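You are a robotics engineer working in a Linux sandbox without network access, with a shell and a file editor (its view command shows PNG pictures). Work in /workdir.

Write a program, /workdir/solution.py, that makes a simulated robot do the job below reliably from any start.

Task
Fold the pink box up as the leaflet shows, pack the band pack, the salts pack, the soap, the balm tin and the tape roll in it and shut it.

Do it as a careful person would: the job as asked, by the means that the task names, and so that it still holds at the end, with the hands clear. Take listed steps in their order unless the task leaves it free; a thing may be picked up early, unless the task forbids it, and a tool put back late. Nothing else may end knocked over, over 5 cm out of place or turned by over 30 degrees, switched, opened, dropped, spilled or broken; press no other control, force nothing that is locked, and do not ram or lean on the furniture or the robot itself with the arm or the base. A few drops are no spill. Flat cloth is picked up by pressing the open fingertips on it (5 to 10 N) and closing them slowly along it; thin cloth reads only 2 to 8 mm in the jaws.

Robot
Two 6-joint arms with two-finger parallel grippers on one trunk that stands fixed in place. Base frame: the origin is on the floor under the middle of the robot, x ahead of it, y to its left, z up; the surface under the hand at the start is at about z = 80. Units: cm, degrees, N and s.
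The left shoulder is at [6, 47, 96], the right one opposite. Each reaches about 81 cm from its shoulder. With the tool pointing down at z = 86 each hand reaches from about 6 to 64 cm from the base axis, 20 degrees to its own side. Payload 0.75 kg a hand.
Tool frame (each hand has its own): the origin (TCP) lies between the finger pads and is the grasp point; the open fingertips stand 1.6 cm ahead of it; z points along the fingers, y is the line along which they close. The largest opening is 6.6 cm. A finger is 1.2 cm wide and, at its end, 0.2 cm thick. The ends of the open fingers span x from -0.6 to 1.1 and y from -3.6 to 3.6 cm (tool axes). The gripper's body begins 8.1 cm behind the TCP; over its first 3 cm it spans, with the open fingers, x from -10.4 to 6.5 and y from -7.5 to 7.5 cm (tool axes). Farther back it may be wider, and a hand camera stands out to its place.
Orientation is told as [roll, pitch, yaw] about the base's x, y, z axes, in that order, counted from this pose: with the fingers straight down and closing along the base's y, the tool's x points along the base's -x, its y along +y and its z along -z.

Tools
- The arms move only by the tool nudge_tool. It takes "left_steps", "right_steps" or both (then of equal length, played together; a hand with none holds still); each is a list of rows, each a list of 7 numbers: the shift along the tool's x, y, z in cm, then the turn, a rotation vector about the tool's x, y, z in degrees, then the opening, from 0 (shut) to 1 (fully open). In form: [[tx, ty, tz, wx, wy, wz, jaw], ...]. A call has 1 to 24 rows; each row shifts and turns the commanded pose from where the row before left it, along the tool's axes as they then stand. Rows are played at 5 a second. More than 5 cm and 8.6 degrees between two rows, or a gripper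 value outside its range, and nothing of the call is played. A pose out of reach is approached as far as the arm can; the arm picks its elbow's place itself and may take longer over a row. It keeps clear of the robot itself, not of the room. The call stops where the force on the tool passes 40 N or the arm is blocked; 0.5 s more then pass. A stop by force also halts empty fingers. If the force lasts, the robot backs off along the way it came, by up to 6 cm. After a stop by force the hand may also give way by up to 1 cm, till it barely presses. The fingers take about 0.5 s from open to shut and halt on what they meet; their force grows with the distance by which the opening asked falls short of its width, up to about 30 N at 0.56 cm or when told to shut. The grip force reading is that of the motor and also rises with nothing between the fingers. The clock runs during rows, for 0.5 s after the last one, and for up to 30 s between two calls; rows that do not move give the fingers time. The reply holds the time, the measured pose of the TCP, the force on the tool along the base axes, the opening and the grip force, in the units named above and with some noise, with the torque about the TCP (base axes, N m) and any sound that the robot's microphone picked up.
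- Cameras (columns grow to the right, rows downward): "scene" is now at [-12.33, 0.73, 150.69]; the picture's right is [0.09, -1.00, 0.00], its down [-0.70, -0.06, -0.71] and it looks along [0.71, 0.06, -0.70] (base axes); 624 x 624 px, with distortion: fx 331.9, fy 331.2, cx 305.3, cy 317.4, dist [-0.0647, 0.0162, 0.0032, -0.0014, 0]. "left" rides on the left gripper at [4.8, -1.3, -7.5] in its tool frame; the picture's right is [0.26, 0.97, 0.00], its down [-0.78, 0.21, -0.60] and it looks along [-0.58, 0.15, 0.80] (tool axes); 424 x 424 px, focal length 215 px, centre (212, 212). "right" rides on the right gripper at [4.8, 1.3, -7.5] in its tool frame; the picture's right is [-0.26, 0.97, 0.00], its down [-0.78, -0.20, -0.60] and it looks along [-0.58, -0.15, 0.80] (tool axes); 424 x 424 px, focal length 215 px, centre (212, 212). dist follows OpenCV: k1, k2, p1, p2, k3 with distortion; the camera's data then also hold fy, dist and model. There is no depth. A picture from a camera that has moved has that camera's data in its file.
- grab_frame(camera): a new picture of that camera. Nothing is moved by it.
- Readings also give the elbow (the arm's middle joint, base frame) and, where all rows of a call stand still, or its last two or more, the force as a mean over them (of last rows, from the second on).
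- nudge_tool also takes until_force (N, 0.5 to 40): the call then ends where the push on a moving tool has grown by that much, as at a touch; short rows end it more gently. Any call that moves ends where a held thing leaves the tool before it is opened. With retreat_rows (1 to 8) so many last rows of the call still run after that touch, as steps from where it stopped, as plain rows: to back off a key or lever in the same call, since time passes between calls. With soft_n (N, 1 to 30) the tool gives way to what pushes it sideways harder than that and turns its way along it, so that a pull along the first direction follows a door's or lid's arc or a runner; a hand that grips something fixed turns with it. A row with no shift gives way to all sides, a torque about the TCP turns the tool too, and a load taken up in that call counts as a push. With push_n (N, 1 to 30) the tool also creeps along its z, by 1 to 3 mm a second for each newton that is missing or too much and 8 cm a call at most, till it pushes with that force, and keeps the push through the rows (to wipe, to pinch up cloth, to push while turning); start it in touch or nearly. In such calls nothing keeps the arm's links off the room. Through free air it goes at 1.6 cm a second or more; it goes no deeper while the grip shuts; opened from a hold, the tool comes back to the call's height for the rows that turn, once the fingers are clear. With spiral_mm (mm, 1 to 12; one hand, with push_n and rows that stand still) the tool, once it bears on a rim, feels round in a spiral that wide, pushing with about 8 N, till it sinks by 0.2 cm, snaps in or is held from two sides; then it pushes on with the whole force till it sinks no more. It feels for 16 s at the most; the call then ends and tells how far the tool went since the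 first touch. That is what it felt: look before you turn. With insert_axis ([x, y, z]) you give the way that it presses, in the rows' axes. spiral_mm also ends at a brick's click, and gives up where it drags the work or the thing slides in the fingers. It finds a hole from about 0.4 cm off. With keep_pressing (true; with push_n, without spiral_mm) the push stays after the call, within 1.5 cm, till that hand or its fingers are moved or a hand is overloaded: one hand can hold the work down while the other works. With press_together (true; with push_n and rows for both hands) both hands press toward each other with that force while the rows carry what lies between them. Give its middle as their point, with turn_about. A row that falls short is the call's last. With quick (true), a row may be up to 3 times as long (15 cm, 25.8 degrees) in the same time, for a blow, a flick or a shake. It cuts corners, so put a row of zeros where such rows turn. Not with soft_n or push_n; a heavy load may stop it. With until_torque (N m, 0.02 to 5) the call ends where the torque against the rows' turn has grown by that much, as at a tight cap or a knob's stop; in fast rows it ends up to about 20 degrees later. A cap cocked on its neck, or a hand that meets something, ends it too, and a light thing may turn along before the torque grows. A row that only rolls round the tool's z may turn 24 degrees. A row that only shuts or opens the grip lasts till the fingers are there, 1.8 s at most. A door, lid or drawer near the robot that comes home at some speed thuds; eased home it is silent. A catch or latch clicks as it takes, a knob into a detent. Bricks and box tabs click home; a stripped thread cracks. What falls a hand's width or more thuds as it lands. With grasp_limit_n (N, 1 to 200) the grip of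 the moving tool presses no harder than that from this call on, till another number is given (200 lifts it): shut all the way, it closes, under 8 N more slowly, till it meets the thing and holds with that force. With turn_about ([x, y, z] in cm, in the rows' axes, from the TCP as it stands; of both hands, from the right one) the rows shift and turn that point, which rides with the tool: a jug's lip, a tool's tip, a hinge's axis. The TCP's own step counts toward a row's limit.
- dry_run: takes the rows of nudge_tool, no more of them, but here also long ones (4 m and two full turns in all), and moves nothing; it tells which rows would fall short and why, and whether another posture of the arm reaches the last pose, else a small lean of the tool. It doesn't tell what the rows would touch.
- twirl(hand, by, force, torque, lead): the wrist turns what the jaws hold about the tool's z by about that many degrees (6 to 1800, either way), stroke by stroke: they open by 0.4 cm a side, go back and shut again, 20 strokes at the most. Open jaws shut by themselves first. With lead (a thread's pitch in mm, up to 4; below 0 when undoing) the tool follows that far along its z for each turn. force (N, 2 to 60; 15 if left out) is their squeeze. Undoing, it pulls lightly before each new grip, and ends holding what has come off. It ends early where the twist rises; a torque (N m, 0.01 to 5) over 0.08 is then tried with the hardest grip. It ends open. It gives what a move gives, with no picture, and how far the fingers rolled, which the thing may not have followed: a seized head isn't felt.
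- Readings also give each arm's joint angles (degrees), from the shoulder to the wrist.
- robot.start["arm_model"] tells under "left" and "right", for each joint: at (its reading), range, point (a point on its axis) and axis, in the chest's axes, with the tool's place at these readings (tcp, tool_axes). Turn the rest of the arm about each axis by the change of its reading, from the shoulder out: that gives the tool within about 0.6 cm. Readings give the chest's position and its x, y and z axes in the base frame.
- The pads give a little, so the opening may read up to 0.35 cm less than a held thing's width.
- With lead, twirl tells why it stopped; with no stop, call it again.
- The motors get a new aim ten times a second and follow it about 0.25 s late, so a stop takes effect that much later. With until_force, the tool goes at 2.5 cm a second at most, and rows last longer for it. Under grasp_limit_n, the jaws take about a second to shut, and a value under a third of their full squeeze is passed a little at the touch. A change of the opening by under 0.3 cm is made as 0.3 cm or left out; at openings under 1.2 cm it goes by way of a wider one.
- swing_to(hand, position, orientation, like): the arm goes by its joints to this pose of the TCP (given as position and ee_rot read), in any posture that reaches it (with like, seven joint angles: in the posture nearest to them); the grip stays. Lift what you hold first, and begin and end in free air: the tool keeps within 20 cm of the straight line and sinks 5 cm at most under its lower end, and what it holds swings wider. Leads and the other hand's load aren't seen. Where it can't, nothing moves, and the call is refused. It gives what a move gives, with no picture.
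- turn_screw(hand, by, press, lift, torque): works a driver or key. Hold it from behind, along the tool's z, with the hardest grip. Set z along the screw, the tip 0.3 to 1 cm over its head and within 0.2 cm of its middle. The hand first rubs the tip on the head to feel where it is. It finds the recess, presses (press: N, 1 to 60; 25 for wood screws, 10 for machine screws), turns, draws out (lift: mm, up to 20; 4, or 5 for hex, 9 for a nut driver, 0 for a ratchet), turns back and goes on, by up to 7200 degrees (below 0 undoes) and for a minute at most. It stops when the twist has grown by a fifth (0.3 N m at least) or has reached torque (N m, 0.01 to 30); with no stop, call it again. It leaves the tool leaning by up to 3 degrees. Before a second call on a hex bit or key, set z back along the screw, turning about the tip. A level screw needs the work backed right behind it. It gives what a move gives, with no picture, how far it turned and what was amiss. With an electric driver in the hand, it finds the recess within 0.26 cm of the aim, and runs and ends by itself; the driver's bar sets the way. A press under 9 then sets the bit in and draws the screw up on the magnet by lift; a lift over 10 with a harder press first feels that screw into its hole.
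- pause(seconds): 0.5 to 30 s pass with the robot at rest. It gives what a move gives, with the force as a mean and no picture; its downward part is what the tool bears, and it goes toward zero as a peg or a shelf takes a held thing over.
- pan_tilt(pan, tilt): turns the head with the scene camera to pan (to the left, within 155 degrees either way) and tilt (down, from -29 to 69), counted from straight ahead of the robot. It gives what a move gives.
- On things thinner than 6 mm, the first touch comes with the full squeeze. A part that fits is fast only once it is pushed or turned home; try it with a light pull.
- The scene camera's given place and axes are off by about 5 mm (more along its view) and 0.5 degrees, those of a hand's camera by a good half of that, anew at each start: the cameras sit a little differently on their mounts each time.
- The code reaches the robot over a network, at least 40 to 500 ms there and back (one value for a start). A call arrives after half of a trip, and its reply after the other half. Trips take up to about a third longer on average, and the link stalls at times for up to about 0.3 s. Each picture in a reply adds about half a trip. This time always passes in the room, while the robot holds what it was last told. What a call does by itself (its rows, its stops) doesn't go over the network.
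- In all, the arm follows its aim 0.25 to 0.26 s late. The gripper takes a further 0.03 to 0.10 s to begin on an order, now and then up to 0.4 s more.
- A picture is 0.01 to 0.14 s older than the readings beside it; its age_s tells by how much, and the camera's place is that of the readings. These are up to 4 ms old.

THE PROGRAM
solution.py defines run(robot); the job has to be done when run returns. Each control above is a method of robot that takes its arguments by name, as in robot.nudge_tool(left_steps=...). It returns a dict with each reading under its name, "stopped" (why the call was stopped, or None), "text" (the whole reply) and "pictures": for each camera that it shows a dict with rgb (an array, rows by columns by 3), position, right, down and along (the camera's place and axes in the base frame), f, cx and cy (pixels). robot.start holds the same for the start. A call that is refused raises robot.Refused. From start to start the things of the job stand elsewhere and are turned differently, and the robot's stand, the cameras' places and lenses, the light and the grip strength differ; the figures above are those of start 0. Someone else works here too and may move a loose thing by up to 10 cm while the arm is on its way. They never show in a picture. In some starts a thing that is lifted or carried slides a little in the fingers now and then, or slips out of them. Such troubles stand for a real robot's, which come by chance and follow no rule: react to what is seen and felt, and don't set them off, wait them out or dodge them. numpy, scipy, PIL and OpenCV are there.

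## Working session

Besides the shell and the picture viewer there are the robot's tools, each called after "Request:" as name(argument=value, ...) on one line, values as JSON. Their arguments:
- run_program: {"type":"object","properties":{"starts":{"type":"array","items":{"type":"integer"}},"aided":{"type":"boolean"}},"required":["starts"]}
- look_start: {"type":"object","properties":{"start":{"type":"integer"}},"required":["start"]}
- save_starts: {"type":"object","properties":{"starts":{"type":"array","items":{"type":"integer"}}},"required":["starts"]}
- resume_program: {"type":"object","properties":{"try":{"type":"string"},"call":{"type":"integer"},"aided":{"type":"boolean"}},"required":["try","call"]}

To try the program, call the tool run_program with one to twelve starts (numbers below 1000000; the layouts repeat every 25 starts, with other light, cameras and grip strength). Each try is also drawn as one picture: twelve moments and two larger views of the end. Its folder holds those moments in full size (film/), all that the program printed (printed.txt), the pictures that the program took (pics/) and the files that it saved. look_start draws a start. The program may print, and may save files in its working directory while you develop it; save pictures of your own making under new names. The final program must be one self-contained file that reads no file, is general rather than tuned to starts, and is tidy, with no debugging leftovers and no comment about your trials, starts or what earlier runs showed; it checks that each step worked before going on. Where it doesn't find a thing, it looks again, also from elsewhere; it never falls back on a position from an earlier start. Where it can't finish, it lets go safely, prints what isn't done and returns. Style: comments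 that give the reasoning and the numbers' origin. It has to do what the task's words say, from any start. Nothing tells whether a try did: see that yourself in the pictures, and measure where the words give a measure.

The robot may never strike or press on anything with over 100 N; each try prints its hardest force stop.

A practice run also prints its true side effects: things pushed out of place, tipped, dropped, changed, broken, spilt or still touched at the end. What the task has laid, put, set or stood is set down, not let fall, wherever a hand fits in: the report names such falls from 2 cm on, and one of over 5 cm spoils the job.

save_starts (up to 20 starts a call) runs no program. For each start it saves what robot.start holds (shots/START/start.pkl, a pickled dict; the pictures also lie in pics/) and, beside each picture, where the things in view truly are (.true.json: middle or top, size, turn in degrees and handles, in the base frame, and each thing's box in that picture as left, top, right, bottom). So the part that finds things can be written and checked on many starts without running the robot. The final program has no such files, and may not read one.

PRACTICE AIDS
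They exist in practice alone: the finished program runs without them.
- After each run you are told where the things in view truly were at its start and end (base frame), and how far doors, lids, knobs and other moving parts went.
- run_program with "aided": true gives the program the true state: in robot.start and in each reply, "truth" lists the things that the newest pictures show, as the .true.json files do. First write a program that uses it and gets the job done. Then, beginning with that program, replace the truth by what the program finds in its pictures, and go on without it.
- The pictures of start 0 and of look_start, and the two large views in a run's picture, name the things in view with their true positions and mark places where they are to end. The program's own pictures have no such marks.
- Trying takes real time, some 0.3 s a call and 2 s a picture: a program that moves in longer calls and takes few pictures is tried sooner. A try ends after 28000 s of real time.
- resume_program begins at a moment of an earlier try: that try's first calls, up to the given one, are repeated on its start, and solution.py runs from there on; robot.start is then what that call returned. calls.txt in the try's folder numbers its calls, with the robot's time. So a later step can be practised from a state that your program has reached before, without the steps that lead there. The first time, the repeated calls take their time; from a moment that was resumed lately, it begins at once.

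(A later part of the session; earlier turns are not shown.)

```bash
cd /workdir && cat src/20_model.py src/30_vision.py
```

```text
# ---------------------------------------------------------------- the blank

# The blank in its own frame, in cm, measured on pictures of it: the origin is under the
# middle of the floor, y points to the lid and x along the front wall. Panels that come
# in pairs end in "-" or "+" after the sign of their x.
CARD = 0.3
HALF_X, FRONT_Y, BACK_Y = 11.15, -8.17, 8.15        # the creases round the floor
WALL = 4.9
EAR_Y, TOP_Y, INNER_Y, INNER_END = 7.83, -13.07, -13.73, -18.5
LID_Y, LID_X, FLAP_Y, FLAP_END, WING_END = 13.06, 10.78, 28.35, 32.4, 14.9


class Panel:
    """A stiff panel. Its outline starts with the two ends of its crease."""

    def __init__(self, parent, outline, joined=(), marks=()):
        self.parent, self.outline = parent, np.array(outline, float)
        a, b = self.outline[:2]
        along = unit(b - a)
        out = vec(-along[1], along[0])
        if out @ (self.outline.mean(0) - a) < 0:
            out = -out
        self.pivot = vec(*(a + b) / 2, CARD / 2)
        self.out = vec(*out, 0)
        self.axis = np.cross(self.out, Z)       # a positive angle lifts the panel
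        self.length = ((self.outline - a) @ out).max()
        self.hull = cv2.convexHull(self.outline.astype(np.float32))[:, 0].astype(float)
        # Cut edges, each as two ends and the direction away from the card.
        self.cuts = []
        for i, a in enumerate(self.outline):
            b = self.outline[(i + 1) % len(self.outline)]
            n = unit(vec(b[1] - a[1], a[0] - b[0]))
            if n @ (a - self.outline.mean(0)) < 0:
                n = -n
            if i > 0 and i not in joined:
                self.cuts.append((a, b, n))
        self.cuts += [tuple(np.array(v, float) for v in mark) for mark in marks]


def make_panels():
    def across(x0, y0, x1, y1):
        return [(-x0, y0), (x0, y0), (x1, y1), (-x1, y1)]

    slots = [mark for s in (-1, 1) for mark in (
        ((4.25 * s, -7.37), (7.85 * s, -7.37), (0, -1)),
        ((4.25 * s, -7.82), (7.85 * s, -7.82), (0, 1)))]
    panels = {
        "floor": Panel(None, across(HALF_X, FRONT_Y, HALF_X, BACK_Y), range(4), slots),
        "front": Panel("floor", across(11.28, FRONT_Y, 11.28, TOP_Y), [2]),
        "top": Panel("front", across(10.8, TOP_Y, 10.78, INNER_Y), [2]),
        "inner": Panel("top", across(10.78, INNER_Y, 10.55, INNER_END), [2], [
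            ((x0, y), (x1, y), (0, -1)) for x0, x1, y in (
                (-10.5, -7.9, INNER_END), (-7.5, -4.6, -18.8), (-4.2, 4.2, INNER_END),
                (4.6, 7.5, -18.8), (7.9, 10.5, INNER_END))]),
        "back": Panel("floor", across(11.25, BACK_Y, 11.25, LID_Y), [2]),
        "lid": Panel("back", across(LID_X, LID_Y, LID_X, FLAP_Y), range(4)),
        "flap": Panel("lid", across(10.35, FLAP_Y, 9.2, FLAP_END))}
    for s, tag in ((-1, "-"), (1, "+")):
        def mirrored(*points):
            return [(s * x, y) for x, y in points]
        panels["side" + tag] = Panel("floor", mirrored(
            (HALF_X, -EAR_Y), (HALF_X, EAR_Y), (16.07, EAR_Y), (16.07, -EAR_Y)), [1, 3])
        panels["front ear" + tag] = Panel("side" + tag, mirrored(
            (11.42, -EAR_Y), (15.95, -EAR_Y), (15.9, -11.9), (14.9, -13.85), (11.42, -13.85)))
        panels["back ear" + tag] = Panel("side" + tag, mirrored(
            (11.5, EAR_Y), (15.95, EAR_Y), (15.9, 11.5), (14.95, 13.4), (11.5, 13.4)))
        panels["wing" + tag] = Panel("lid", mirrored(
            (LID_X, 13.55), (LID_X, 27.6), (WING_END, 26.1), (WING_END, 18.3), (13.9, 16.0),
            (12.6, 14.45)))
    return panels


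PANELS = make_panels()
HINGES = [name for name in PANELS if name != "floor"]


class Box:
    """Where the blank lies and how far each crease is folded (degrees)."""

    def __init__(self, x, y, yaw):
        self.p, self.R = vec(x, y, TABLE), turn(Z, yaw)
        self.angle = dict.fromkeys(HINGES, 0.0)

    def copy(self, **angles):
        other = Box(0, 0, 0)
        other.p, other.R, other.angle = self.p.copy(), self.R.copy(), dict(self.angle, **angles)
        return other

    def moved(self, x, y, yaw):
        other = Box(x, y, yaw)
        other.angle = dict(self.angle)
        return other

    @property
    def yaw(self):
        return math.degrees(math.atan2(self.R[1, 0], self.R[0, 0]))

    def at(self, x, y, z=0.0):
        return self.p + self.R @ vec(x, y, z)

    def frames(self):
        """For each panel the turn and shift that take its flat points to the base frame."""
        frames = {"floor": (self.R, self.p)}
        for name in HINGES:
            panel = PANELS[name]
            R, t = frames[panel.parent]
            fold = turn(panel.axis, self.angle[name])
            frames[name] = (R @ fold, R @ (panel.pivot - fold @ panel.pivot) + t)
        return frames


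# ---------------------------------------------------------------- pictures

def sample(image, uv):
    """Bilinear lookup at pixel coordinates of any shape."""
    flat = np.ascontiguousarray(uv, np.float32).reshape(-1, uv.shape[-2], 2)
    out = cv2.remap(image, flat, None, cv2.INTER_LINEAR, borderMode=cv2.BORDER_REPLICATE)
    return out.reshape(uv.shape[:-1] + image.shape[2:])


def disc(radius):
    return cv2.getStructuringElement(cv2.MORPH_ELLIPSE, (2 * radius + 1,) * 2)


class View:
    """A picture with the best guess of where its camera truly was."""

    def __init__(self, picture, arm=None):
        self.arm, self.rgb = arm, np.asarray(picture["rgb"])
        self.f = vec(picture["f"], picture.get("fy", picture["f"]))
        self.centre = vec(picture["cx"], picture["cy"]) - 0.5
        self.dist = np.array(picture.get("dist", np.zeros(5)), float)
        self.p = np.array(picture["position"], float)
        self.R = orthonormal(np.array([picture[k] for k in ("right", "down", "along")]).T)
        self.pivot = self.p
        if arm:
            self.read = arm.read_p, arm.read_R
            lever = self.p - arm.read_p + arm.read_R @ arm.mount
            self.pivot = arm.read_p + arm.offset
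            self.p, self.R = self.pivot + arm.twist @ lever, arm.twist @ self.R
        self.given = self.p, self.R
        # Logarithms make the contrasts independent of exposure and colour cast.
        log = np.log(cv2.GaussianBlur(self.rgb.astype(np.float32), (0, 0), 0.8) + 12)
        self.log = log
        self.light = log.mean(2)
        self.pink = log[..., 0] + log[..., 2] - 2 * log[..., 1]
        # The robot is nearly black: broad dark patches may hide anything.
        bright = np.percentile(self.rgb.max(2), 90)
        dark = (cv2.blur(self.rgb.max(2), (3, 3)) < 0.42 * bright) & (self.pink < 0.22)
        self.dark = cv2.morphologyEx(dark.astype(np.uint8), cv2.MORPH_OPEN, disc(3))
        self.hidden = cv2.dilate(self.dark, disc(4))
        if arm:
            pose = arm.pose()
            for s in (-1, 1):
                tip = pose.tip + pose.R @ vec(0, s * pose.gap / 2, -0.2)
                cv2.circle(self.hidden, tuple(int(v) for v in self.project(tip)), 16, 1, -1)

    def depth(self, points):
        return (points - self.p) @ self.R[:, 2]

    def project(self, points):
        c = (points - self.p) @ self.R
        xy = np.clip(c[..., :2] / np.maximum(c[..., 2:], 1e-3), -2, 2)
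        if self.dist.any():
            k1, k2, p1, p2, k3 = self.dist
            x, y = xy[..., 0], xy[..., 1]
            r2 = x * x + y * y
            k = 1 + r2 * (k1 + r2 * (k2 + r2 * k3))
            xy = np.stack([x * k + 2 * p1 * x * y + p2 * (r2 + 2 * x * x),
                           y * k + 2 * p2 * x * y + p1 * (r2 + 2 * y * y)], -1)
        return xy * self.f + self.centre

    def rays(self, uv):
        K = np.array([[self.f[0], 0, self.centre[0]], [0, self.f[1], self.centre[1]], [0, 0, 1]])
        xy = cv2.undistortPoints(np.array(uv, float).reshape(-1, 1, 2), K, self.dist)[:, 0]
        return np.c_[xy, np.ones(len(xy))] @ self.R.T

    def inside(self, uv, margin=3):
        return ((uv > margin) & (uv < vec(*self.light.shape[::-1]) - 1 - margin)).all(-1)

    def shift(self, spin, move):
        """Correct the camera's pose by a turn about its pivot and a shift."""
        R = rot(spin)
        self.p, self.R = self.pivot + move + R @ (self.p - self.pivot), R @ self.R
        self.pivot = self.pivot + move

    def correction(self):
        """Turn and shift of the camera since the picture was taken."""
        p, R = self.given
        spin = self.R @ R.T
        return rotvec(spin), self.p - p - (np.eye(3) - spin.T) @ (self.p - self.pivot)

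    def from_above(self, image, xs, ys, z):
        """The image laid on a level grid, and which cells it shows."""
        grid = np.stack([*np.meshgrid(xs, ys), np.full((len(ys), len(xs)), z)], -1)
        uv = self.project(grid)
        return sample(image, uv), self.inside(uv) & (self.depth(grid) > 2)


def find_mount(view):
    """The hand camera's offset on its mount, from where it sees the open fingertips.

    The outlines are those of the fingers in the left camera; the right one is its mirror.
    """
    arm = view.arm
    outlines = ([(104, 151.3), (139.2, 148.2), (137.3, 169.5), (118.3, 203.5)],
                [(277.5, 242.6), (271.5, 200.6), (279.6, 183.6), (312.6, 202.6)])
    light = view.light if arm.name == "left" else view.light[:, ::-1].copy()
    shifts = np.stack(np.meshgrid(*[np.arange(-16, 16.1, 0.5)] * 2), -1)
    across, targets = [], []
    for side, outline in zip((-1, 1), np.array(outlines)):
        score = 0.0
        for a, b in zip(outline[:-1], outline[1:]):
            n = unit(vec(b[1] - a[1], a[0] - b[0]))
            uv = shifts[:, :, None] + np.linspace(a, b, 14)[2:-2]
            score = score + (sample(light, uv + n) - sample(light, uv - n)).mean(-1)
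        uv = outline[1:3].mean(0) + shifts.reshape(-1, 2)[score.argmax()]
        if arm.name == "right":
            uv[0], side = light.shape[1] - 1 - uv[0], -side
        ray = unit(view.rays(uv)[0])
        pose = arm.pose()
        across.append(np.eye(3) - np.outer(ray, ray))
        targets.append(across[-1] @ (pose.tip + side * pose.gap / 2 * pose.R[:, 1] - view.p))
    move = np.linalg.lstsq(np.vstack(across), np.concatenate(targets), rcond=None)[0]
    return arm.mount + arm.pose().R.T @ move


def find_blank(view, box, yaws):
    """The box in a scene picture: its outline, as folded so far, is slid and turned over the pink."""
    cell = 0.5
    xs, ys = np.arange(-10, 110, cell), np.arange(-50, 100, cell)
    pink, seen = view.from_above(view.pink, xs, ys, TABLE)
    seen &= view.from_above(view.dark, xs, ys, TABLE)[0] == 0
    # The card reads about 0.35 and the bench about -0.15.
    vote = (np.clip((pink - 0.1) / 0.15, -1, 1) * seen).astype(np.float32)
    best, box = (-np.inf,), box.copy()
    for yaw in yaws:
        shape, box.R = np.zeros((145, 145), np.uint8), turn(Z, yaw)
        for name, (R, t) in box.frames().items():
            rays = PANELS[name].outline @ R[:, :2].T + t - view.p
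            corners = (view.p + rays * (TABLE - view.p[2]) / rays[:, 2:] - box.p)[:, :2] / cell + 72
            cv2.fillPoly(shape, [np.round(corners * 16).astype(np.int32)], 1, shift=4)
        template = 2.0 * shape - cv2.dilate(shape, disc(5))
        _, score, _, (i, j) = cv2.minMaxLoc(
            cv2.matchTemplate(vote, template.astype(np.float32), cv2.TM_CCORR))
        best = max(best, (score / np.abs(template).sum(), xs[i + 72], ys[j + 72], yaw))
    return box.moved(*best[1:])


# ---------------------------------------------------------------- fitting the model

def edge_samples():
    """Points along the panels' edges: panel, place, direction, normal, and the panel that hinges there."""
    rows, names = [], list(PANELS)
    for k, panel in enumerate(PANELS.values()):
        edges = [(k, *cut, 0) for cut in panel.cuts]
        if panel.parent:
            a, b, out = *panel.outline[:2], panel.out[:2]
            edges += [(k, a, b, -out, k), (names.index(panel.parent), a, b, out, k)]
        for owner, a, b, n, hinge in edges:
            length = np.linalg.norm(b - a)
            count = round(length / (1.4 if length > 8 else 0.8)) if length > 1 else 0
            rows += [(owner, *(a + (b - a) * (i + 0.5) / count), *unit(b - a), *n, hinge)
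                     for i in range(count)]
    return np.array(rows)


SAMPLES = edge_samples()


def lineage(name):
    return [] if name == "floor" else [name] + lineage(PANELS[name].parent)


MOVED_BY = np.array([[hinge in lineage(name) for hinge in HINGES] for name in PANELS])


def moved_by(hinges):
    return MOVED_BY[:, [HINGES.index(h) for h in hinges]].any(1)


def covered(points, owner, eye, frames):
    """Which points another panel hides from the eye."""
    out = np.zeros(len(points), bool)
    for k, (name, panel) in enumerate(PANELS.items()):
        R, t = frames[name]
        e, local = (eye - t) @ R, (points - t) @ R
        face = CARD if e[2] > CARD / 2 else 0.0
        behind = (face - local[:, 2]) * np.sign(e[2] - face) > 0.12
        f = (e[2] - face) / np.where(behind, e[2] - local[:, 2], 1.0)
        hit = e[:2] + f[:, None] * (local[:, :2] - e[:2])
        sides = np.roll(panel.hull, -1, 0) - panel.hull
        d = hit[:, None] - panel.hull
        within = (sides[:, 0] * d[..., 1] - sides[:, 1] * d[..., 0]) / np.hypot(*sides.T)
        out |= behind & (within.min(1) > -0.05) & (owner != k)
    return out


class Edges:
    """The model's edges as one view should see them; only picks some of the panels."""

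    def __init__(self, view, box, only=None):
        frames = box.frames()
        samples = SAMPLES if only is None else SAMPLES[only[SAMPLES[:, 0].astype(int)]]
        owner, hinge = samples[:, 0].astype(int), samples[:, 7].astype(int)
        Rs = np.array([frames[name][0] for name in PANELS])[owner]
        ts = np.array([frames[name][1] for name in PANELS])[owner]
        middle, along, out = (np.einsum("nij,nj->ni", Rs[:, :, :2], samples[:, k:k + 2]) for k in (1, 3, 5))
        # At a fold the outer faces run on a little, round the corner.
        angle = np.array([box.angle.get(name, 0.0) for name in PANELS])[hinge]
        middle += ts + CARD / 2 * (Rs[:, :, 2] + np.sin(np.radians(angle))[:, None] / 2 * out)
        sight = (view.p - middle) / np.linalg.norm(view.p - middle, axis=1)[:, None]
        facing = (sight * Rs[:, :, 2]).sum(1)
        head_on = (sight * out).sum(1) > 2 * np.abs(facing)
        along, out = ((view.project(middle + 0.05 * v) - view.project(middle)) / 0.05 for v in (along, out))
        stretch = np.linalg.norm(along, axis=1)         # pixels a cm, along the edge
        along /= stretch[:, None] + 1e-9
        normal = np.c_[along[:, 1], -along[:, 0]]
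        scale = (normal * out).sum(1)                   # and across it
        normal *= np.where(scale < 0, -1, 1)[:, None]
        # What shows is the outline of the face that is turned to the camera. Of a panel
        # seen edge-on it is the cut, which is zigzagged where it runs across the flutes.
        fluted = (hinge == 0) & head_on & (np.abs(samples[:, 4]) > 0.7) & (stretch > 8)
        points = middle + (np.sign(facing) * ~fluted)[:, None] * CARD / 2 * Rs[:, :, 2]
        uv = view.project(points)
        # From inside a crease is a line on the card; from outside, well bent, it is an edge.
        crease = (hinge == owner) & (hinge > 0) & (facing > 0) & (np.abs(angle) < 100) & (np.abs(scale) > 2)
        keep = (hinge == 0) | crease | (facing < -0.1) & (angle > 35)
        keep &= view.inside(uv) & (view.depth(points) > 3) & (stretch > 1.2)
        keep[keep] = ~covered(points[keep], owner[keep], view.p, frames)
        self.view, self.frames = view, frames
        self.owner, self.crease, self.fluted = owner[keep], crease[keep], fluted[keep]
        self.points, self.uv, self.scale = points[keep], uv[keep], np.abs(scale[keep])
        self.along, self.normal, self.angle = along[keep], normal[keep], angle[keep]

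    def response(self, offsets):
        """How much the picture looks like each edge (0 to 1), at offsets across it."""
        view = self.view
        uv = self.uv[:, None] + offsets[None, :, None] * self.normal[:, None]
        n, t = self.normal[:, None], self.along[:, None]

        def strip(image, across):
            return sum(sample(image, uv + across * n + k * t) for k in (-2.0, 0.0, 2.0)) / 3

        # A cut edge has card on its inner side and something else, or other light, beyond.
        pink_in, pink_out = strip(view.pink, -1.3), strip(view.pink, 1.3)
        step = strip(view.light, -1.1) - strip(view.light, 1.1)
        value = np.maximum(pink_in - pink_out, 0) / 0.25 + np.abs(step) / 0.12
        value *= np.clip((strip(view.pink, -2.5) - 0.05) / 0.15, 0, 1)
        # A crease is a faint dark band about half a centimetre wide.
        half = np.clip(0.42 * self.scale, 2, 9)[:, None, None]
        band = (strip(view.light, -half) + strip(view.light, half)) / 2 - strip(view.light, 0)
        fold = np.maximum(band, 0) / 0.03 * (np.minimum(pink_in, pink_out) > 0.15)
        value[self.crease] = fold[self.crease]
        if self.fluted.any():
            f = self.fluted
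            lines = np.array([[sample(view.light, uv[f] + across * n[f] + k * t[f])
                               for k in np.arange(-7.5, 8, 2.5)] for across in (-1.5, 0.0, 1.5)])
            value[f] = np.maximum(np.abs(np.diff(lines, 2, axis=1)).mean((0, 1)) - 0.02, 0) / 0.04
        known = view.inside(uv) & (sample(view.hidden, uv) == 0)
        return value / (1 + value) * known, known

    def by_motion(self):
        """Pixels across each edge for a cm of motion of its point, along the base axes."""
        return np.stack([((self.view.project(self.points + 0.01 * e) - self.uv)
                          * self.normal).sum(1) / 0.01 for e in np.eye(3)], 1)


def fit(views, box, loose=None, slide=0.5, spin=1.5, lift=0.0, reach=(12, 7, 4, 2.5, 2.5), only=None):
    """Move the model, and correct the cameras, till its edges lie on those of the pictures.

    loose gives the creases that may have changed, each with its spread in degrees; slide
    (cm), spin and lift (degrees) are the spreads of the box's pose. Returns the new box,
    with box.found, the share of each panel's edges in view that was found, and
    box.spread, what is left of the creases' spreads.
    """
    loose = loose or {}
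    before, box = box, box.copy()
    free = [h for h in HINGES if h in loose]
    spreads = [[math.radians(lift) + 1e-5] * 2 + [math.radians(spin) + 1e-5]
               + [slide + 1e-4] * 2 + [0.2 * lift + 1e-4], np.radians([loose[h] for h in free])]
    spreads = np.concatenate(spreads + [view.spread for view in views])
    first = 6 + len(free)
    for widest in reach:
        rows, misses, weights, owners, widths, sources = [], [], [], [], [], []
        for k, view in enumerate(views):
            # Beside a hand's close view, the scene camera only holds the box in its place.
            width = widest if view.arm or len(views) == 1 else 2.0
            offsets = np.linspace(-width, width, int(min(61, 6 * width + 1)) | 1)
            edges = Edges(view, box, only)
            if not len(edges.uv):
                continue
            value, known = edges.response(offsets)
            peak = np.zeros_like(known)
            peak[:, 1:-1] = ((value[:, 1:-1] >= value[:, :-2]) & (value[:, 1:-1] > value[:, 2:])
                             & known[:, :-2] & known[:, 2:])
            liked = value * peak * np.exp(-0.5 * (offsets / width) ** 2)
            best, i = liked.argmax(1), np.arange(len(value))
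            a, b, c = (value[i, np.clip(best + d, 0, len(offsets) - 1)] for d in (-1, 0, 1))
            fine = np.clip(0.5 * (a - c) / np.minimum(a - 2 * b + c, -1e-6), -0.5, 0.5)
            weight = np.clip((b * peak[i, best] - 0.25) / 0.3, 0, 1)
            weight *= np.where(edges.crease, np.where(np.abs(edges.angle) < 20, 0.5, 0.15), 1.0)
            g = edges.by_motion()
            J = np.zeros((len(g), len(spreads)))
            J[:, :3], J[:, 3:6] = np.cross(edges.points - box.p, g), g
            for j, hinge in enumerate(free):
                R, t = edges.frames[hinge]
                panel = PANELS[hinge]
                J[:, 6 + j] = (np.cross(edges.points - R @ panel.pivot - t, g) @ (R @ panel.axis)
                               * MOVED_BY[edges.owner, HINGES.index(hinge)])
            J[:, first + 6 * k:first + 6 * k + 6] = -np.c_[np.cross(edges.points - view.pivot, g), g]
            shown = known[:, len(offsets) // 2] | (weight > 0)
            rows.append(J[shown])
            misses.append((offsets[best] + fine * (offsets[1] - offsets[0]))[shown])
            weights.append(weight[shown])
            owners.append(np.where(edges.crease, -1, edges.owner)[shown])
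            widths.append(np.full(shown.sum(), width))
            sources.append(np.full(shown.sum(), k))
        if not rows:
            raise Trouble("the box is out of sight")
        J, miss, weight, owner, width, source = map(np.concatenate, (rows, misses, weights, owners, widths, sources))
        gone = np.concatenate([rotvec(box.R @ before.R.T), box.p - before.p,
                               np.radians([box.angle[h] - before.angle[h] for h in free])]
                              + [np.concatenate(view.correction()) for view in views])
        d = np.zeros(len(spreads))
        for tight in (1.0, 0.7, 0.5, 0.35, 0.3, 0.3):
            # Neighbouring samples err alike, so each counts as if it were 2 px off.
            w = weight / (1 + ((miss - J @ d) / (tight * width)) ** 2) ** 2 / np.maximum(2, width / 3) ** 2
            H = (J.T * w) @ J + np.diag(spreads ** -2.0)
            d = np.linalg.solve(H, (J.T * w) @ miss - gone / spreads ** 2)
        box.R, box.p = rot(d[:3]) @ box.R, box.p + d[3:6]
        for j, hinge in enumerate(free):
            box.angle[hinge] += math.degrees(d[6 + j])
        for k, view in enumerate(views):
            view.shift(*d[first + 6 * k:first + 6 * k + 6].reshape(2, 3))
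    good = (weight > 0) & (np.abs(miss - J @ d) < 1.5)
    box.found = {name: (int(good[owner == k].sum()), int((owner == k).sum()))
                 for k, name in enumerate(PANELS)}
    box.quality = float(good.mean()) if len(good) else 0.0
    box.count = int(good.sum())
    for k, view in enumerate(views):
        view.found, view.shown = int(good[source == k].sum()), int((source == k).sum())
    left = np.degrees(np.sqrt(np.diag(np.linalg.inv(H))))
    box.spread = dict(zip(free, left[6:first]))
    return box


def likeness(views, box, only):
    """How well the pictures bear out the edges of some panels: found ones count for, missing ones against."""
    total = 0.0
    for view in views:
        edges = Edges(view, box, only)
        if len(edges.uv):
            offsets = np.linspace(-1, 1, 5) * (3.0 if view.arm else 1.0)
            value, known = edges.response(offsets)
            value = (value * vec(0.8, 0.95, 1, 0.95, 0.8)).max(1)
            total += ((value - 0.42) * known[:, 2] * np.where(edges.crease, 0.2, 1.0)).sum()
    return total


def scan(views, box, hinge, angles, unsure=()):
    """The likeliest of some angles of a crease."""
    only = MOVED_BY[:, HINGES.index(hinge)] & ~moved_by(unsure)
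    return max(angles, key=lambda a: likeness(views, box.copy(**{hinge: a}), only))
```

```bash
cd /workdir && cat src/40_moves.py src/45_look.py src/50_job.py
```

```text
# ---------------------------------------------------------------- ways to fold a crease

LID_GRASP = -3.0     # both hands work the lid at this x, which the right one can still reach


def sin(degrees):
    return math.sin(math.radians(degrees))


def cos(degrees):
    return math.cos(math.radians(degrees))


def heading(degrees):
    return vec(cos(degrees), sin(degrees))


def bearing(v):
    return math.degrees(math.atan2(v[1], v[0]))


def ramp(a, b, rows):
    """From one pose to another in so many rows."""
    return [a.toward(b, (i + 1) / rows) for i in range(rows)]


class Section:
    """Hand poses in an upright plane: u runs from the origin along out, v up from the bench.

    The fingers close in that plane. side (+1 or -1) says on which side of it the hand's
    camera is, and lean tips the hand out of it, about the line between the fingertips.
    """

    def __init__(self, origin, out, side=1, lean=0.0):
        self.origin, self.out = vec(*origin[:2], TABLE), unit(out * vec(1, 1, 0))
        self.axis = np.cross(self.out, Z)
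        x = side * self.axis
        self.R = turn(self.out, lean) @ np.array([x, np.cross(-Z, x), -Z]).T

    def pose(self, u, v, tilt, gap, press=0.0, squeeze=0.0):
        """The inner fingertip is at (u, v); a positive tilt lifts the outer one."""
        T = turn(self.axis, tilt)
        tip = self.origin + u * self.out + v * Z + gap / 2 * (T @ self.out)
        return Pose(tip, T @ self.R, gap, press, squeeze)

    def pinning(self, inset, tilt, gap, press, squeeze=0.0):
        """The inner fingertip bears on the card at inset from the crease."""
        return self.pose(-inset, tip_height(tilt), tilt, gap, press, squeeze)


def tip_height(tilt):
    """Of a fingertip's inner corner on the card: tips are 0.2 cm thick, and touch 0.1 cm early."""
    return CARD + 0.1 + 0.2 * sin(max(tilt, 0))


def stroke_path(length, inset, start, end, tilt, steepest, sliding=False):
    """Fold angle, tilt and opening of the hand, step by step, from start to end.

    The inner fingertip holds the card down and the outer finger has the panel's edge.
    While the panel is within 45 degrees of the closing line, the pad's friction (about
    0.85) locks the edge on the finger, and only tilting the hand carries it up. After
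    that the edge slides, and closing the jaws does the rest. Past the steepest tilt
    the gripper's body would near the bench, so a flat panel takes several strokes.
    """
    def edge(angle):
        return vec(inset, CARD / 2 - tip_height(tilt)) + length * heading(angle)

    depth = edge(start) @ heading(tilt + 90)        # of the edge, up the finger
    steps = []
    for angle in np.append(np.arange(start, end - 3, 7.0), end):
        e = edge(angle)
        if not sliding:
            tilt = bearing(e) - math.degrees(math.asin(depth / np.linalg.norm(e)))
            sliding = angle - tilt > 45
            if tilt > steepest:
                break
        if sliding:
            # The edge stays a centimetre up the finger: a push low on the panel would shove the box.
            tilt = max(tilt, min(bearing(e) - 14, angle - 46, 45.0))
        if angle - tilt <= 90:
            gap = e @ heading(tilt) + CARD / 2 * sin(angle - tilt)
        elif e @ heading(tilt) > 0.1:
            # The fingertip has taken over from the finger's face and pushes on the panel.
            gap = (e @ heading(angle - 90) + CARD / 2) / sin(angle - tilt)
        else:
            break                                   # the edge has met the inner finger
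        steps.append((angle, tilt, gap, sliding))
    return steps


def spring_back(angle):
    """Where a crease comes to rest after being bent so far; it keeps more if held."""
    return max(0.0, 0.55 * (angle - 13))


def front_profile(wall, inner, reach):
    """Points of the front wall's outer face in its section: (u, v) of the wall's top, of
    the inner wall's top, and of the inner wall at reach from its top.

    wall and inner are the directions of the two walls; the strip between them halves the turn.
    """
    top = vec(0, CARD / 2) + WALL * heading(wall)
    strip = (wall + inner) / 2
    knee = top + (TOP_Y - INNER_Y) * heading(strip)
    return [point + CARD / 2 * heading(normal - 90) for point, normal in (
        (top, wall), (knee, strip), (knee + reach * heading(inner), inner))]


class LidPoses:
    """Hand poses at the lid, given the angles of the back wall, the lid and the tuck flap."""

    def __init__(self, box):
        self.section = Section(box.at(LID_GRASP, BACK_Y), box.R @ Y, -1)

    @staticmethod
    def corner(back, lid):
        """The crease between the lid and its flap."""
        return vec(0, CARD / 2) + WALL * heading(back) + (FLAP_Y - LID_Y) * heading(back + lid)

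    def holding(self, back, lid, flap, gap=0.0, up=2.0):
        """The jaws have the flap by its faces, with their tips so far from its crease."""
        tilt = back + lid + flap - 90
        inner = self.corner(back, lid) + up * heading(tilt + 90) - gap / 2 * heading(tilt)
        return self.section.pose(*inner, tilt, gap)

    def pushing(self, back, lid, tilt, gap=OPEN, inset=3.35, off=0.0, press=0.0):
        """The outer fingertip is on the lid's outer face, at inset from the flap's crease."""
        outer = (self.corner(back, lid) - inset * heading(back + lid)
                 + (CARD / 2 + off) * heading(back + lid - 90))
        return self.section.pose(*(outer - gap * heading(tilt)), tilt, gap, press)

    def tucking(self, lid, flap, on_lid, on_flap):
        """The fingertips pinch the lid and the flap, each so far from the crease between them."""
        chord = (-on_lid * heading(90 + lid) + CARD / 2 * heading(lid)
                 - on_flap * heading(90 + lid + flap) - CARD / 2 * heading(lid + flap))
        return self.pushing(90, lid, bearing(chord), np.linalg.norm(chord), on_lid)


def survey(scene, close, box, hinges):
    """Bring the model up to date from a scene picture and a hand's.

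    hinges gives the creases that may have gone far, each with its least and greatest angle.
    """
    def scan_all(views, step):
        for i, (hinge, (low, high)) in enumerate(hinges.items()):
            angles = [np.clip(new.angle[hinge], low, high), *np.arange(low, high + 1, step)]
            if hinge == "back" and "lid" in hinges:
                # Little shows of the back wall: it is told by where it brings the lid.
                pairs = [new.copy(back=b, lid=l) for b in angles[::2] for l in np.arange(*hinges["lid"], 3.0)]
                only = moved_by(["back"]) & ~moved_by(["flap"])
                new.angle = max(pairs, key=lambda pair: likeness(views, pair, only)).angle
                continue
            new.angle[hinge] = scan(views, new, hinge, angles, list(hinges)[i + 1:])

    still = ~moved_by(hinges)
    spread, scene.spread = scene.spread, scene.spread / 100
    new = fit([scene], box, slide=2, spin=4, reach=(10, 6, 3, 2, 2), only=still)
    if new.quality < 0.7:
        other = fit([scene], find_blank(scene, box, box.yaw + np.arange(-45, 46, 3)), slide=2, spin=4,
                    reach=(5, 3, 2, 2), only=still)
        new = max(new, other, key=lambda b: b.quality)
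    scene.spread, views = spread, [scene, close]
    new = fit(views, new, reach=(20, 12, 7, 4), only=still)
    for _ in range(2):
        scan_all(views, 2.5)
        loose = {h: 5.0 if h in hinges else 1.5 for h in HINGES if h in hinges or abs(new.angle[h]) > 5}
        new = fit(views, new, loose, reach=(9, 5, 3, 2.5))
    return new


# ---------------------------------------------------------------- the job

PRESS = 12.0        # N on the fingertip that holds the card down
CLEAR = TABLE + 9   # fingertips this high pass over every wall but the upright lid
GENTLE = 8.0        # N on the goods: their cartons are light
CARRY = 6.5         # cm that a carried thing is lifted: the walls are 5 cm high
PARKED = Pose([30, -35, 105], DOWN, OPEN)
# The creases as the rolled front wall holds them.
LOCKED = {"side-": 90, "side+": 90, "front ear-": 90, "front ear+": 90, "front": 90, "top": 85, "inner": 95}


class Job:
    def __init__(self, robot):
        self.robot = robot
        self.left, self.right = Arm(robot, "left"), Arm(robot, "right")
        self.box, self.head, self.handover, self.locked = None, None, None, False

    # ------------------------------------------------------------ looking

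    def view(self, arm=None):
        name = arm.name if arm else "scene"
        view = View(self.robot.grab_frame(camera=name)["pictures"][name], arm)
        # How far the camera may be off, in degrees and cm; a first sight of the box narrows it.
        off = (1.5 if arm.sighted else 4.0, 0.3) if arm else (0.05, 0.05) if self.head else (0.4, 0.5)
        view.spread = np.repeat([math.radians(off[0]), off[1]], 3)
        if self.head and not arm:
            view.given = view.p, view.R = self.head
            view.pivot = view.p
        return view

    def look(self, arm, hinges=None):
        """Measure the box, and with it where the hand truly is. hinges is as for survey."""
        hinges = hinges or {}
        if arm.adrift:
            arm.find_command()
        for attempt in range(4):
            # One picture hardly tells a shift of the hand from a turn, so the shift must not build up.
            arm.offset = 0.8 * arm.offset
            scene, close = self.view(), self.view(arm)
            box = survey(scene, close, self.box, hinges)
            lenient = 0.06 * attempt
            good = scene.found > (0.68 - lenient) * scene.shown and close.found > max(14, (0.52 - lenient) * close.shown)
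            self.looked(arm, scene, close, box, hinges, good)
            if good:
                self.box, self.head, arm.sighted = box, (scene.p, scene.R), True
                arm.twist, arm.offset = rot(close.correction()[0]) @ arm.twist, close.pivot - arm.read_p
            arm.goal = arm.pose().but(gap=arm.goal.gap)
            if good:
                return
            arm.move(arm.goal.but(3 * Z), rest=3)       # more of the box shows from higher up
        raise Trouble("the box does not look as it should")

    def find_box(self):
        for arm in (self.left, self.right):
            arm.mount = find_mount(View(self.robot.start["pictures"][arm.name], arm))
        self.right.travel(PARKED, 100)
        self.box = find_blank(self.view(), Box(45, 25, 0), range(-180, 180, 3))
        self.look(self.left)

    # ------------------------------------------------------------ folding

    def across(self, name, side=1, lean=0.0, beyond=0.0):
        """The section through the middle of a crease, or of a line so far beyond it."""
        panel = PANELS[name]
        R, t = self.box.frames()[panel.parent]
        middle = panel.pivot + beyond * panel.out
        if name.startswith("wing"):
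            middle[1] = 22.2        # the wing's edge is straight only from 18.3 to 26.1
        return Section(R @ middle + t, R @ panel.out, side, lean)

    def grasp_for(self, name, tilts):
        """Side and lean with which the arm gets through the tilts at its ease."""
        def merit(grasp):
            section = self.across(name, *grasp)
            ease = self.left.ease([section.pinning(1.5, t, 6.0, 0) for t in tilts])
            return min(ease, 8) - abs(grasp[1]) / 5 + ease / 100
        return max(((side, lean) for side in (1, -1) for lean in (0, 14, -14, 24, -24)), key=merit)

    def at_stake(self, name):
        """The creases that work on this one may bend, with the angles that they may be at."""
        angle, sides = self.box.angle, ("side-", "side+")
        hinges = {name: (-45, 112) if "ear" in name else (max(0.0, angle[name] - 35), 112)}
        if name in sides and angle[name] > 25 > angle["front ear" + name[-1]]:
            # A side that is bent right over presses its ears backward.
            hinges.update({ear + name[-1]: (-45, 0) for ear in ("front ear", "back ear")})
        elif "ear" in name and not self.locked:
            hinges = {"side" + name[-1]: (50, 100), **hinges}
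        elif name == "front":
            # The wall pushes on the ears, and they on the sides.
            hinges = {**dict.fromkeys(sides, (55, 100)), **hinges}
        return hinges

    def check_still_at(self, station):
        if np.linalg.norm(self.box.p - station.p) > 3.5 or abs(self.box.yaw - station.yaw) > 12:
            raise Trouble("the box has crept away")

    def stroke(self, section, length, start, end, inset, hold, knack):
        """One pinch of a panel between its edge and the card inside its crease.

        knack holds what the strokes before it have taught: the dip of the hand on a flat
        panel (degrees), how much farther inward than usual to set it (cm), how much harder
        to press, and how hard to pinch (N).
        """
        arm = self.left
        # Pictures don't tell a few degrees from none; taking the panel for flat does no harm.
        flat = start < 13
        start, tilt = (0.0, knack["dip"]) if flat else (start, 1.0)
        # Joint friction adds to the push as the arm stretches, and takes from it as it draws in.
        drawing = section.out @ unit((section.origin - arm.chain.shoulder) * vec(1, 1, 0))
        steady = 13 + 2 * drawing + min(0.0, knack["harder"]) / 2
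        firm = 19.5 + 4 * drawing + knack["harder"] if flat else steady + 2
        inset = min(inset, OPEN - 0.55 - length * cos(start) - CARD / 2 * sin(start), 1.5 if flat else OPEN)
        steps = stroke_path(length, inset, start, end, tilt, 44 if flat else 53)
        section.origin -= section.out * flat * knack["inward"]
        # The outer finger comes down well outside the panel, and then moves in.
        wide = min(1.2, max(0.0, inset - 0.6)) if start > 35 else 2.0
        arm.move(section.pose(wide - inset, 6.5, tilt, OPEN), section.pose(wide - inset, 1.6, tilt, OPEN),
                 section.pose(-inset, 1.1, tilt, OPEN))
        if start < 20:
            arm.settle(0.12, 2)
        done = arm.move(*ramp(arm.goal, section.pinning(inset, tilt, OPEN, PRESS), 3))
        # The touch tells the card's height better than the camera: 3 mm make some 15 N.
        higher = np.clip(arm.pose().tip[2] - arm.goal.tip[2], -0.4, 0.4) * Z
        section.origin += higher
        arm.goal = arm.goal.but(higher)
        spare = slid = 0.0
        if done and not steps[0][3]:
            # The jaws close till the outer finger has the edge, and tell where it lies.
            before, pinned = arm.pose(), arm.goal.but(press=steady + 4)
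            done = arm.move(pinned, pinned.but(squeeze=OPEN - steps[0][2] + 1.4), rest=4, grasp_limit_n=12)
            now = arm.pose()
            slid = (now.tip - before.tip) @ section.out + (before.gap - now.gap) / 2
            spare = now.gap - steps[0][2]
            self.trace("pinch tilt %.1f slid %.2f spare %.2f dz %.2f" % (tilt, slid, spare, section.origin[2] - TABLE))
            section.origin += section.out * ((now.tip - section.origin) @ section.out - now.gap / 2 + inset)
< truncated lines 306-318 >
...h the arm.
            path = [section.pinning(inset, t, gap + (0 if sliding else spare), np.interp(t, (22, 40), (firm, steady)),
                                    0.1 if sliding else 0.7 if angle - t > 28 else 1.2)
                    for angle, t, gap, sliding in steps]
            # A fresh crease is at its stiffest just before it yields, at about 15 degrees.
            rows = [pose for a, b, step in zip(path, path[1:], steps) for pose in ramp(a, b, 1 + (step[0] < 25))]
            if flat and knack["pinch"] < 11:
                done, rows = arm.move(*rows[:3], speed=6.5, grasp_limit_n=11), rows[3:]
            pinch = min(knack["pinch"], 11 if flat else 8) if start < 25 else 11
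            done = done and arm.move(*rows, speed=6.5, grasp_limit_n=pinch)
            if done and hold:
                arm.wait(hold)
            self.trace("stroke %.0f>%.0f press %.0f/%.0f" % (start, steps[-1][0], firm, steady))
            # The panel is eased back to rest while the blank is still held, or it would jump.
            lost = done and arm.width < path[-1].gap - 1.0
            reached = np.argmin([np.linalg.norm(pose.tip - arm.goal.tip) for pose in path])
            back = [section.pinning(inset, t, min(OPEN, gap + 0.4), 4) for angle, t, gap, _ in steps[reached::-1]
                    if angle > spring_back(steps[reached][0]) - 7 and not lost]
            slack = arm.goal.but(press=4)
            arm.move(slack, *(ramp(slack, back[1], 3) + back[2:] if len(back) > 1 else []), speed=7)
            if lost and flat:
                # If the inner finger slid, the outer one had stuck on the bench; if not, it was too high.
                knack.update(dip=knack["dip"] + np.interp(slid, (0.5, 1.2), (-0.7, 0.5)),
                             inward=np.clip(knack["inward"] - spare - 0.15, 0, 0.5),
                             harder=min(3.0, knack["harder"] + 1.0), pinch=knack["pinch"] + 0.5)
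        knack["harder"] -= 3 * (not done and knack["harder"] > -8)
        # Jaws that open while tilted would drive the lower finger into the bench: lift first.
        lifted = arm.goal.but(0.8 * Z, gap=arm.width, press=0.0, squeeze=0.0)
        arm.move(*ramp(arm.goal.but(gap=arm.width, squeeze=0.0), lifted, 2),
                 lifted.but(1.5 * Z, gap=min(OPEN, arm.width + 1.5)), section.pose(-inset, 7.5, 0, OPEN))

    def fold(self, name, least, end, hold=3.0):
        """Fold a panel till it stays at least so far up, bending it to end for that.

        The card keeps about 0.55 of a fold, and 0.6 of one that is held for some seconds.
        """
        arm = self.left
        crease, hinges, beyond = name, [name], 0.0
        length = PANELS[name].length
        inset = length + 0.2
        if name == "inner":         # the two creases of the wall's top act as one between them
            crease, hinges, beyond, length, inset = "top", ["top", "inner"], 0.33, 5.1, 4.0
        elif name == "front":       # the bent top of the wall serves as its edge
            length, inset = 5.1, 2.0
        grasp, station = self.grasp_for(crease, range(-3, 58, 10)), self.box
        # Close to the flap, too few edges show to aim by.
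        lookout = (-8, 15) if name == "flap" else (-2, 7.5)
        # On a flat panel the outer fingertip has to hover below the card's face: the
        # card's thickness makes 2.6 degrees across the jaws.
        knack, near_misses = dict(dip=-2.6, inward=0.0, harder=1.0, pinch=11.0), 0
        if name == "inner":
            # The crease that yields first takes the whole bend. It has to be the one next to
            # the front wall, and a hard pinch would buckle the other.
            knack["pinch"] = 6.5
        for attempt in range(16):
            if name == "flap" or attempt == 0:
                arm.travel(self.across(crease, *grasp, beyond).pose(*lookout, 0, OPEN), CLEAR)
            self.look(arm, self.at_stake(crease))
            angle = max(0.0, sum(self.box.angle[h] for h in hinges))
            # More strokes add next to nothing once two have gone the whole way.
            if angle >= least or angle >= least - 4 and near_misses >= 1:
                return
            near_misses += angle >= least - 6
            self.check_still_at(station)
            self.stroke(self.across(crease, *grasp, beyond), length, angle, end, inset,
                        hold if angle > 22 else 0, knack)
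        raise Trouble("the %s panel would not fold" % name)

    def fold_ear(self, name, least):
        """One fingertip pins the floor in the corner and the other swings the ear round it."""
        arm = self.left
        sx, sy = (1 if name[-1] == "+" else -1), (1 if name.startswith("back") else -1)

        def path():
            along, inward = self.box.R @ vec(0, -sy, 0), self.box.R @ vec(-sx, 0, 0)
            # The pinning finger also backs the side wall: were that to lean in, the ear
            # would dig into the floor. The finger widens by 2.3 cm toward the camera,
            # which faces the robot, so at the far wall it stands closer and leans.
            side = 1 if np.cross(-along, Z) @ (self.box.R @ X) < 0 else -1
            a, b, lean = (3.4, 1.2, 7.0 * sy) if sx > 0 else (3.4, 1.7, 0.0)
            swing = ((55, 6.5), (32, 6.5), (10, 6.5), (-10, 6.1), (-28, 5.3), (-44, 4.2),
                     (-56, 3.0), (-62, 1.7), (-64, 0.4))
            if self.box.angle[name] > 62:
                # To go farther, the ear has to pass the pin, and ends at the finger's back.
                a, b, lean = 3.6, 5.8, 0.0
                swing = ((16, 6.5), (24, 5.1), (38, 3.9), (56, 3.1), (74, 2.8), (84, 2.7))
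            pin = self.box.at(sx * HALF_X, sy * EAR_Y) + a * along + b * inward
            return [Section(pin, -cos(t) * along - sin(t) * inward, side, lean).pinning(0, 3, gap, 14)
                    for t, gap in swing]

        station = self.box
        for _ in range(5):
            arm.travel(path()[0].but(7 * Z, press=0), TABLE + 7)
            self.look(arm, self.at_stake(name))
            self.check_still_at(station)
            if self.box.angle[name] >= least:
                return
            poses = path()
            arm.move(poses[0].but(6 * Z, press=0), poses[0].but(0.8 * Z, press=0))
            done = arm.move(*ramp(arm.goal, poses[0], 2), *poses[1:], speed=6, rest=10, grasp_limit_n=9)
            self.trace("ear")
            if done:
                arm.move(*[p.but(press=4) for p in poses[-2:-5:-1]])
            arm.move(arm.goal.but(0.6 * Z, press=0), arm.goal.but(7 * Z, press=0))
            arm.grip(OPEN)
        raise Trouble("the %s would not fold" % name)

    def roll_front(self):
        """Raise the front wall and roll its inner wall over the ears.

        The wall springs back, so the right hand holds it up, with the inner wall half
        over, till the left hand has come from pinning the floor and squeezes it home.
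        """
        left, right = self.left, self.right

        def vee(wall, gap, up, off, press=0.0):
            """The lower fingertip is on the wall's outer face, so far up it."""
            lower = vec(0, CARD / 2) + up * heading(wall) + (CARD / 2 + off) * heading(wall - 90)
            return self.at_front(-8.5, side).pose(*(lower - gap * heading(tilt)), tilt, gap, press)

        side = -1
        for tilt in (-42, -46, -50, -54):       # a flatter hand reaches farther
            if right.ease([vee(45, OPEN, 3.8, 0), vee(90, 2, 3.8, 0)]) > 4:
                break
        pin = Pose(self.box.at(4, 4, CARD), self.box.R @ DOWN, 3.0, PRESS + 3)
        left.travel(pin.but(8 * Z, press=0), CLEAR)
        self.look(left, self.at_stake("front"))
        pin.tip = self.box.at(4, 4, CARD)
        left.move(pin.but(0.8 * Z, press=0))
        left.move(*ramp(left.goal, pin, 3))
        wall = self.box.angle["front"]
        right.travel(vee(wall, OPEN, 9.5, 2.6), TABLE + 8)
        self.look(right)
        gap = 2.8
        right.move(vee(wall, gap, 6.5, 0.7))
        right.settle(0.2, 3)
        push = [vee(a, gap, 3.7, -0.3 * (a > 85)) for a in np.linspace(wall, 90, 6)]
        if not right.move(vee(wall, gap, 3.7, 0.5), *push, speed=4, rest=2):
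            raise Trouble("the front wall would not come up")
        self.trace("wall up", right)
        for up in (3.0, 2.3):
            right.move(vee(90, gap, up, -0.3, 3), speed=2, rest=2)
        self.trace("half over", right)
        self.roll_inner()

    def roll_inner(self):
        """Swing the inner wall down between the jaws, with the outer finger at the wall's top."""
        left, right = self.left, self.right

        def cage(touch, tilt, slack=0.0, press=0.0, squeeze=0.0):
            gap = (vec(CARD / 2, WALL + CARD / 2) - touch) @ heading(tilt) + slack
            return self.at_front(8.5).pose(*touch, tilt, gap, press, squeeze)

        def on_face(inner, reach):
            return front_profile(90, inner, reach)[2]

        pin, left.clicks, right.clicks = left.goal, 0, 0
        left.move(*ramp(pin, pin.but(0.8 * Z, press=0), 2), pin.but(8.5 * Z, press=0))
        wide = cage(on_face(200, 3.3), 4, 1.2)
        left.move(wide.but(3.5 * Z))
        left.settle(0.15)
        left.move(wide, speed=6, grasp_limit_n=200)
        self.trace("straddled")
        # From 247 degrees on the tabs scrape over the floor and have to lift the wall's top.
        # That takes a push at the very edge, slanting upward, and some seconds.
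        left.move(cage(on_face(214, 3.4), 6, 0.5), cage(on_face(230, 3.5), 9), cage(on_face(243, 3.6), 12),
                  cage(vec(-2.8, 0.4), 14, press=3), speed=2, rest=2)
        self.trace("240")
        right.move(right.goal.but(self.box.R @ -Y * 0.5, press=0, gap=4.0))
        right.move(right.goal.but(-8 * right.goal.R[:, 2]))
        for tilt in (14, 22, -10):
            pose = cage(vec(-0.8, 0.5), tilt, squeeze=0.7)
            left.move(pose.but(gap=max(pose.gap, 0.9)), rest=4)
            for _ in range(4):
                self.trace("squeezed %d" % tilt)
                if left.width > left.goal.gap + 0.1:
                    left.wait(2.5)
            if left.width < left.goal.gap + 0.1:
                break
        left.move(cage(vec(-0.8, 0.9), 0, squeeze=0.9), speed=3, rest=8)
        self.trace("upright")
        left.move(left.goal.but(gap=3.5, squeeze=0), rest=2)
        left.move(left.goal.but(7 * Z))
        left.grip(OPEN)
        right.travel(PARKED, 100)
        self.box.angle.update(LOCKED)
        if not self.click_tabs():
            self.look(left, {"front": (30, 95), "inner": (0, 100)})
            raise Trouble("the front wall did not lock")
        self.box.angle.update(LOCKED)
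        self.locked = True

    def at_front(self, x, side=1):
        return Section(self.box.at(x, FRONT_Y), self.box.R @ -Y, side)

    def click_tabs(self):
        """Press the double wall's top down, which drives the tabs through their slots."""
        arm = self.left
        for attempt in range(3):
            if attempt:
                # The tabs stand on the floor beside the slots: squeeze the wall's foot again.
                foot = self.at_front(6 if attempt == 2 else -6).pose(-0.8, 1.0, 0, 1.0)
                wide = foot.but(self.box.R @ Y * 0.8, gap=5.5)
                arm.travel(wide, TABLE + 8)
                arm.move(foot.but(squeeze=1.0), foot.but(-0.4 * Z, squeeze=1.0), speed=2, rest=8, grasp_limit_n=200)
                self.trace("tab")
                arm.move(foot.but(gap=4.0), rest=2)
                arm.move(arm.goal.but(7 * Z), arm.goal.but(7 * Z, gap=OPEN))

            def on_top(z, press=0.0):
                return Pose(self.box.at(0, FRONT_Y + 0.4, WALL + CARD + z), self.box.R @ turn(Z, 90) @ DOWN, OPEN, press)

            arm.travel(on_top(4), TABLE + 8)
            self.look(arm, {"front": (30, 95)})
            if self.box.angle["front"] < 80:
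                return False
            arm.move(on_top(0.7))
            arm.settle(0.15, 2)
            arm.move(*ramp(arm.goal, on_top(0, PRESS), 4), rest=10)
            self.trace("top pressed")
            arm.move(*ramp(arm.goal, on_top(0.7), 2), on_top(4))
            if self.left.clicks + self.right.clicks:
                return True
        return False

    def drag(self, x, y, yaw):
        """Slide the blank, with both fingertips pressed on its floor."""
        arm = self.left
        arm.travel(Pose(self.box.at(0, 0, 7), self.box.R @ DOWN, OPEN), TABLE + 7)
        self.look(arm)
        start = Pose(self.box.at(0, 0, CARD), self.box.R @ DOWN, OPEN, 8)
        arm.move(start.but(0.8 * Z, press=0))
        arm.move(*ramp(arm.goal, start, 2), start.but(tip=vec(x, y, TABLE + CARD), R=turn(Z, yaw) @ DOWN), speed=5)
        self.trace("dragged")
        arm.move(arm.goal.but(7 * Z, press=0))
        self.box = self.box.moved(x, y, yaw)
        self.look(arm)

    def place(self, x, y, yaw):
        """Move the box by its near side wall."""
        arm = self.left
        goal = Box(x, y, yaw)

        def holding(box, side):
            return Section(box.at(-HALF_X, 0), box.R @ -X, side).pose(0, 2.8, 0, 0)

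        side = max((1, -1), key=lambda s: arm.ease([holding(b, s) for b in (self.box, goal)]))
        arm.travel(holding(self.box, side).but(5 * Z, gap=OPEN), CLEAR)
        self.look(arm, {} if self.locked else {"side-": (50, 105)})
        start, end = holding(self.box, side), holding(goal, side)
        lean = self.box.R @ -X * 3.8 * cos(self.box.angle["side-"])
        arm.move(start.but(lean + 3.5 * Z, gap=5), start.but(lean, gap=5))
        arm.move(start, speed=4, rest=4, grasp_limit_n=14)
        # Lifted a little, the box rubs on the bench with its own weight only.
        arm.move(start.but(0.6 * Z), end.but(0.6 * Z), end, speed=6)
        arm.settle(0.3, 1, free=False)
        lean = goal.R @ -X * 3.8 * cos(self.box.angle["side-"])
        arm.move(end.but(lean, gap=5), speed=4)
        arm.move(end.but(lean + 5 * Z, gap=5), end.but(5 * Z, gap=OPEN))
        self.box.p, self.box.R = goal.p, goal.R
        self.look(arm, {} if self.locked else {"side-": (50, 105)})

    def straighten(self, name):
        """Push a side wall upright, with the floor pinned: its crease's friction keeps it there."""
        if self.box.angle[name] > 86:
            return
        arm = self.left
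        side = self.grasp_for(name, [3])[0]
        arm.travel(self.across(name, side).pose(-2.8, 8, 0, OPEN), CLEAR)
        self.look(arm, self.at_stake(name))
        section = self.across(name, side)
        arm.move(section.pose(-2.8, 1.1, 4, OPEN))
        arm.move(*ramp(arm.goal, section.pinning(2.8, 4, OPEN, 9), 2), section.pinning(2.8, 4, 2.6, 9), speed=3,
                 rest=5, grasp_limit_n=6)
        self.trace("straight")
        arm.move(section.pinning(2.8, 4, 5.0, 4), section.pose(-2.8, 1.1, 4, OPEN), section.pose(-2.8, 8, 0, OPEN))
        self.look(arm, self.at_stake(name))
```

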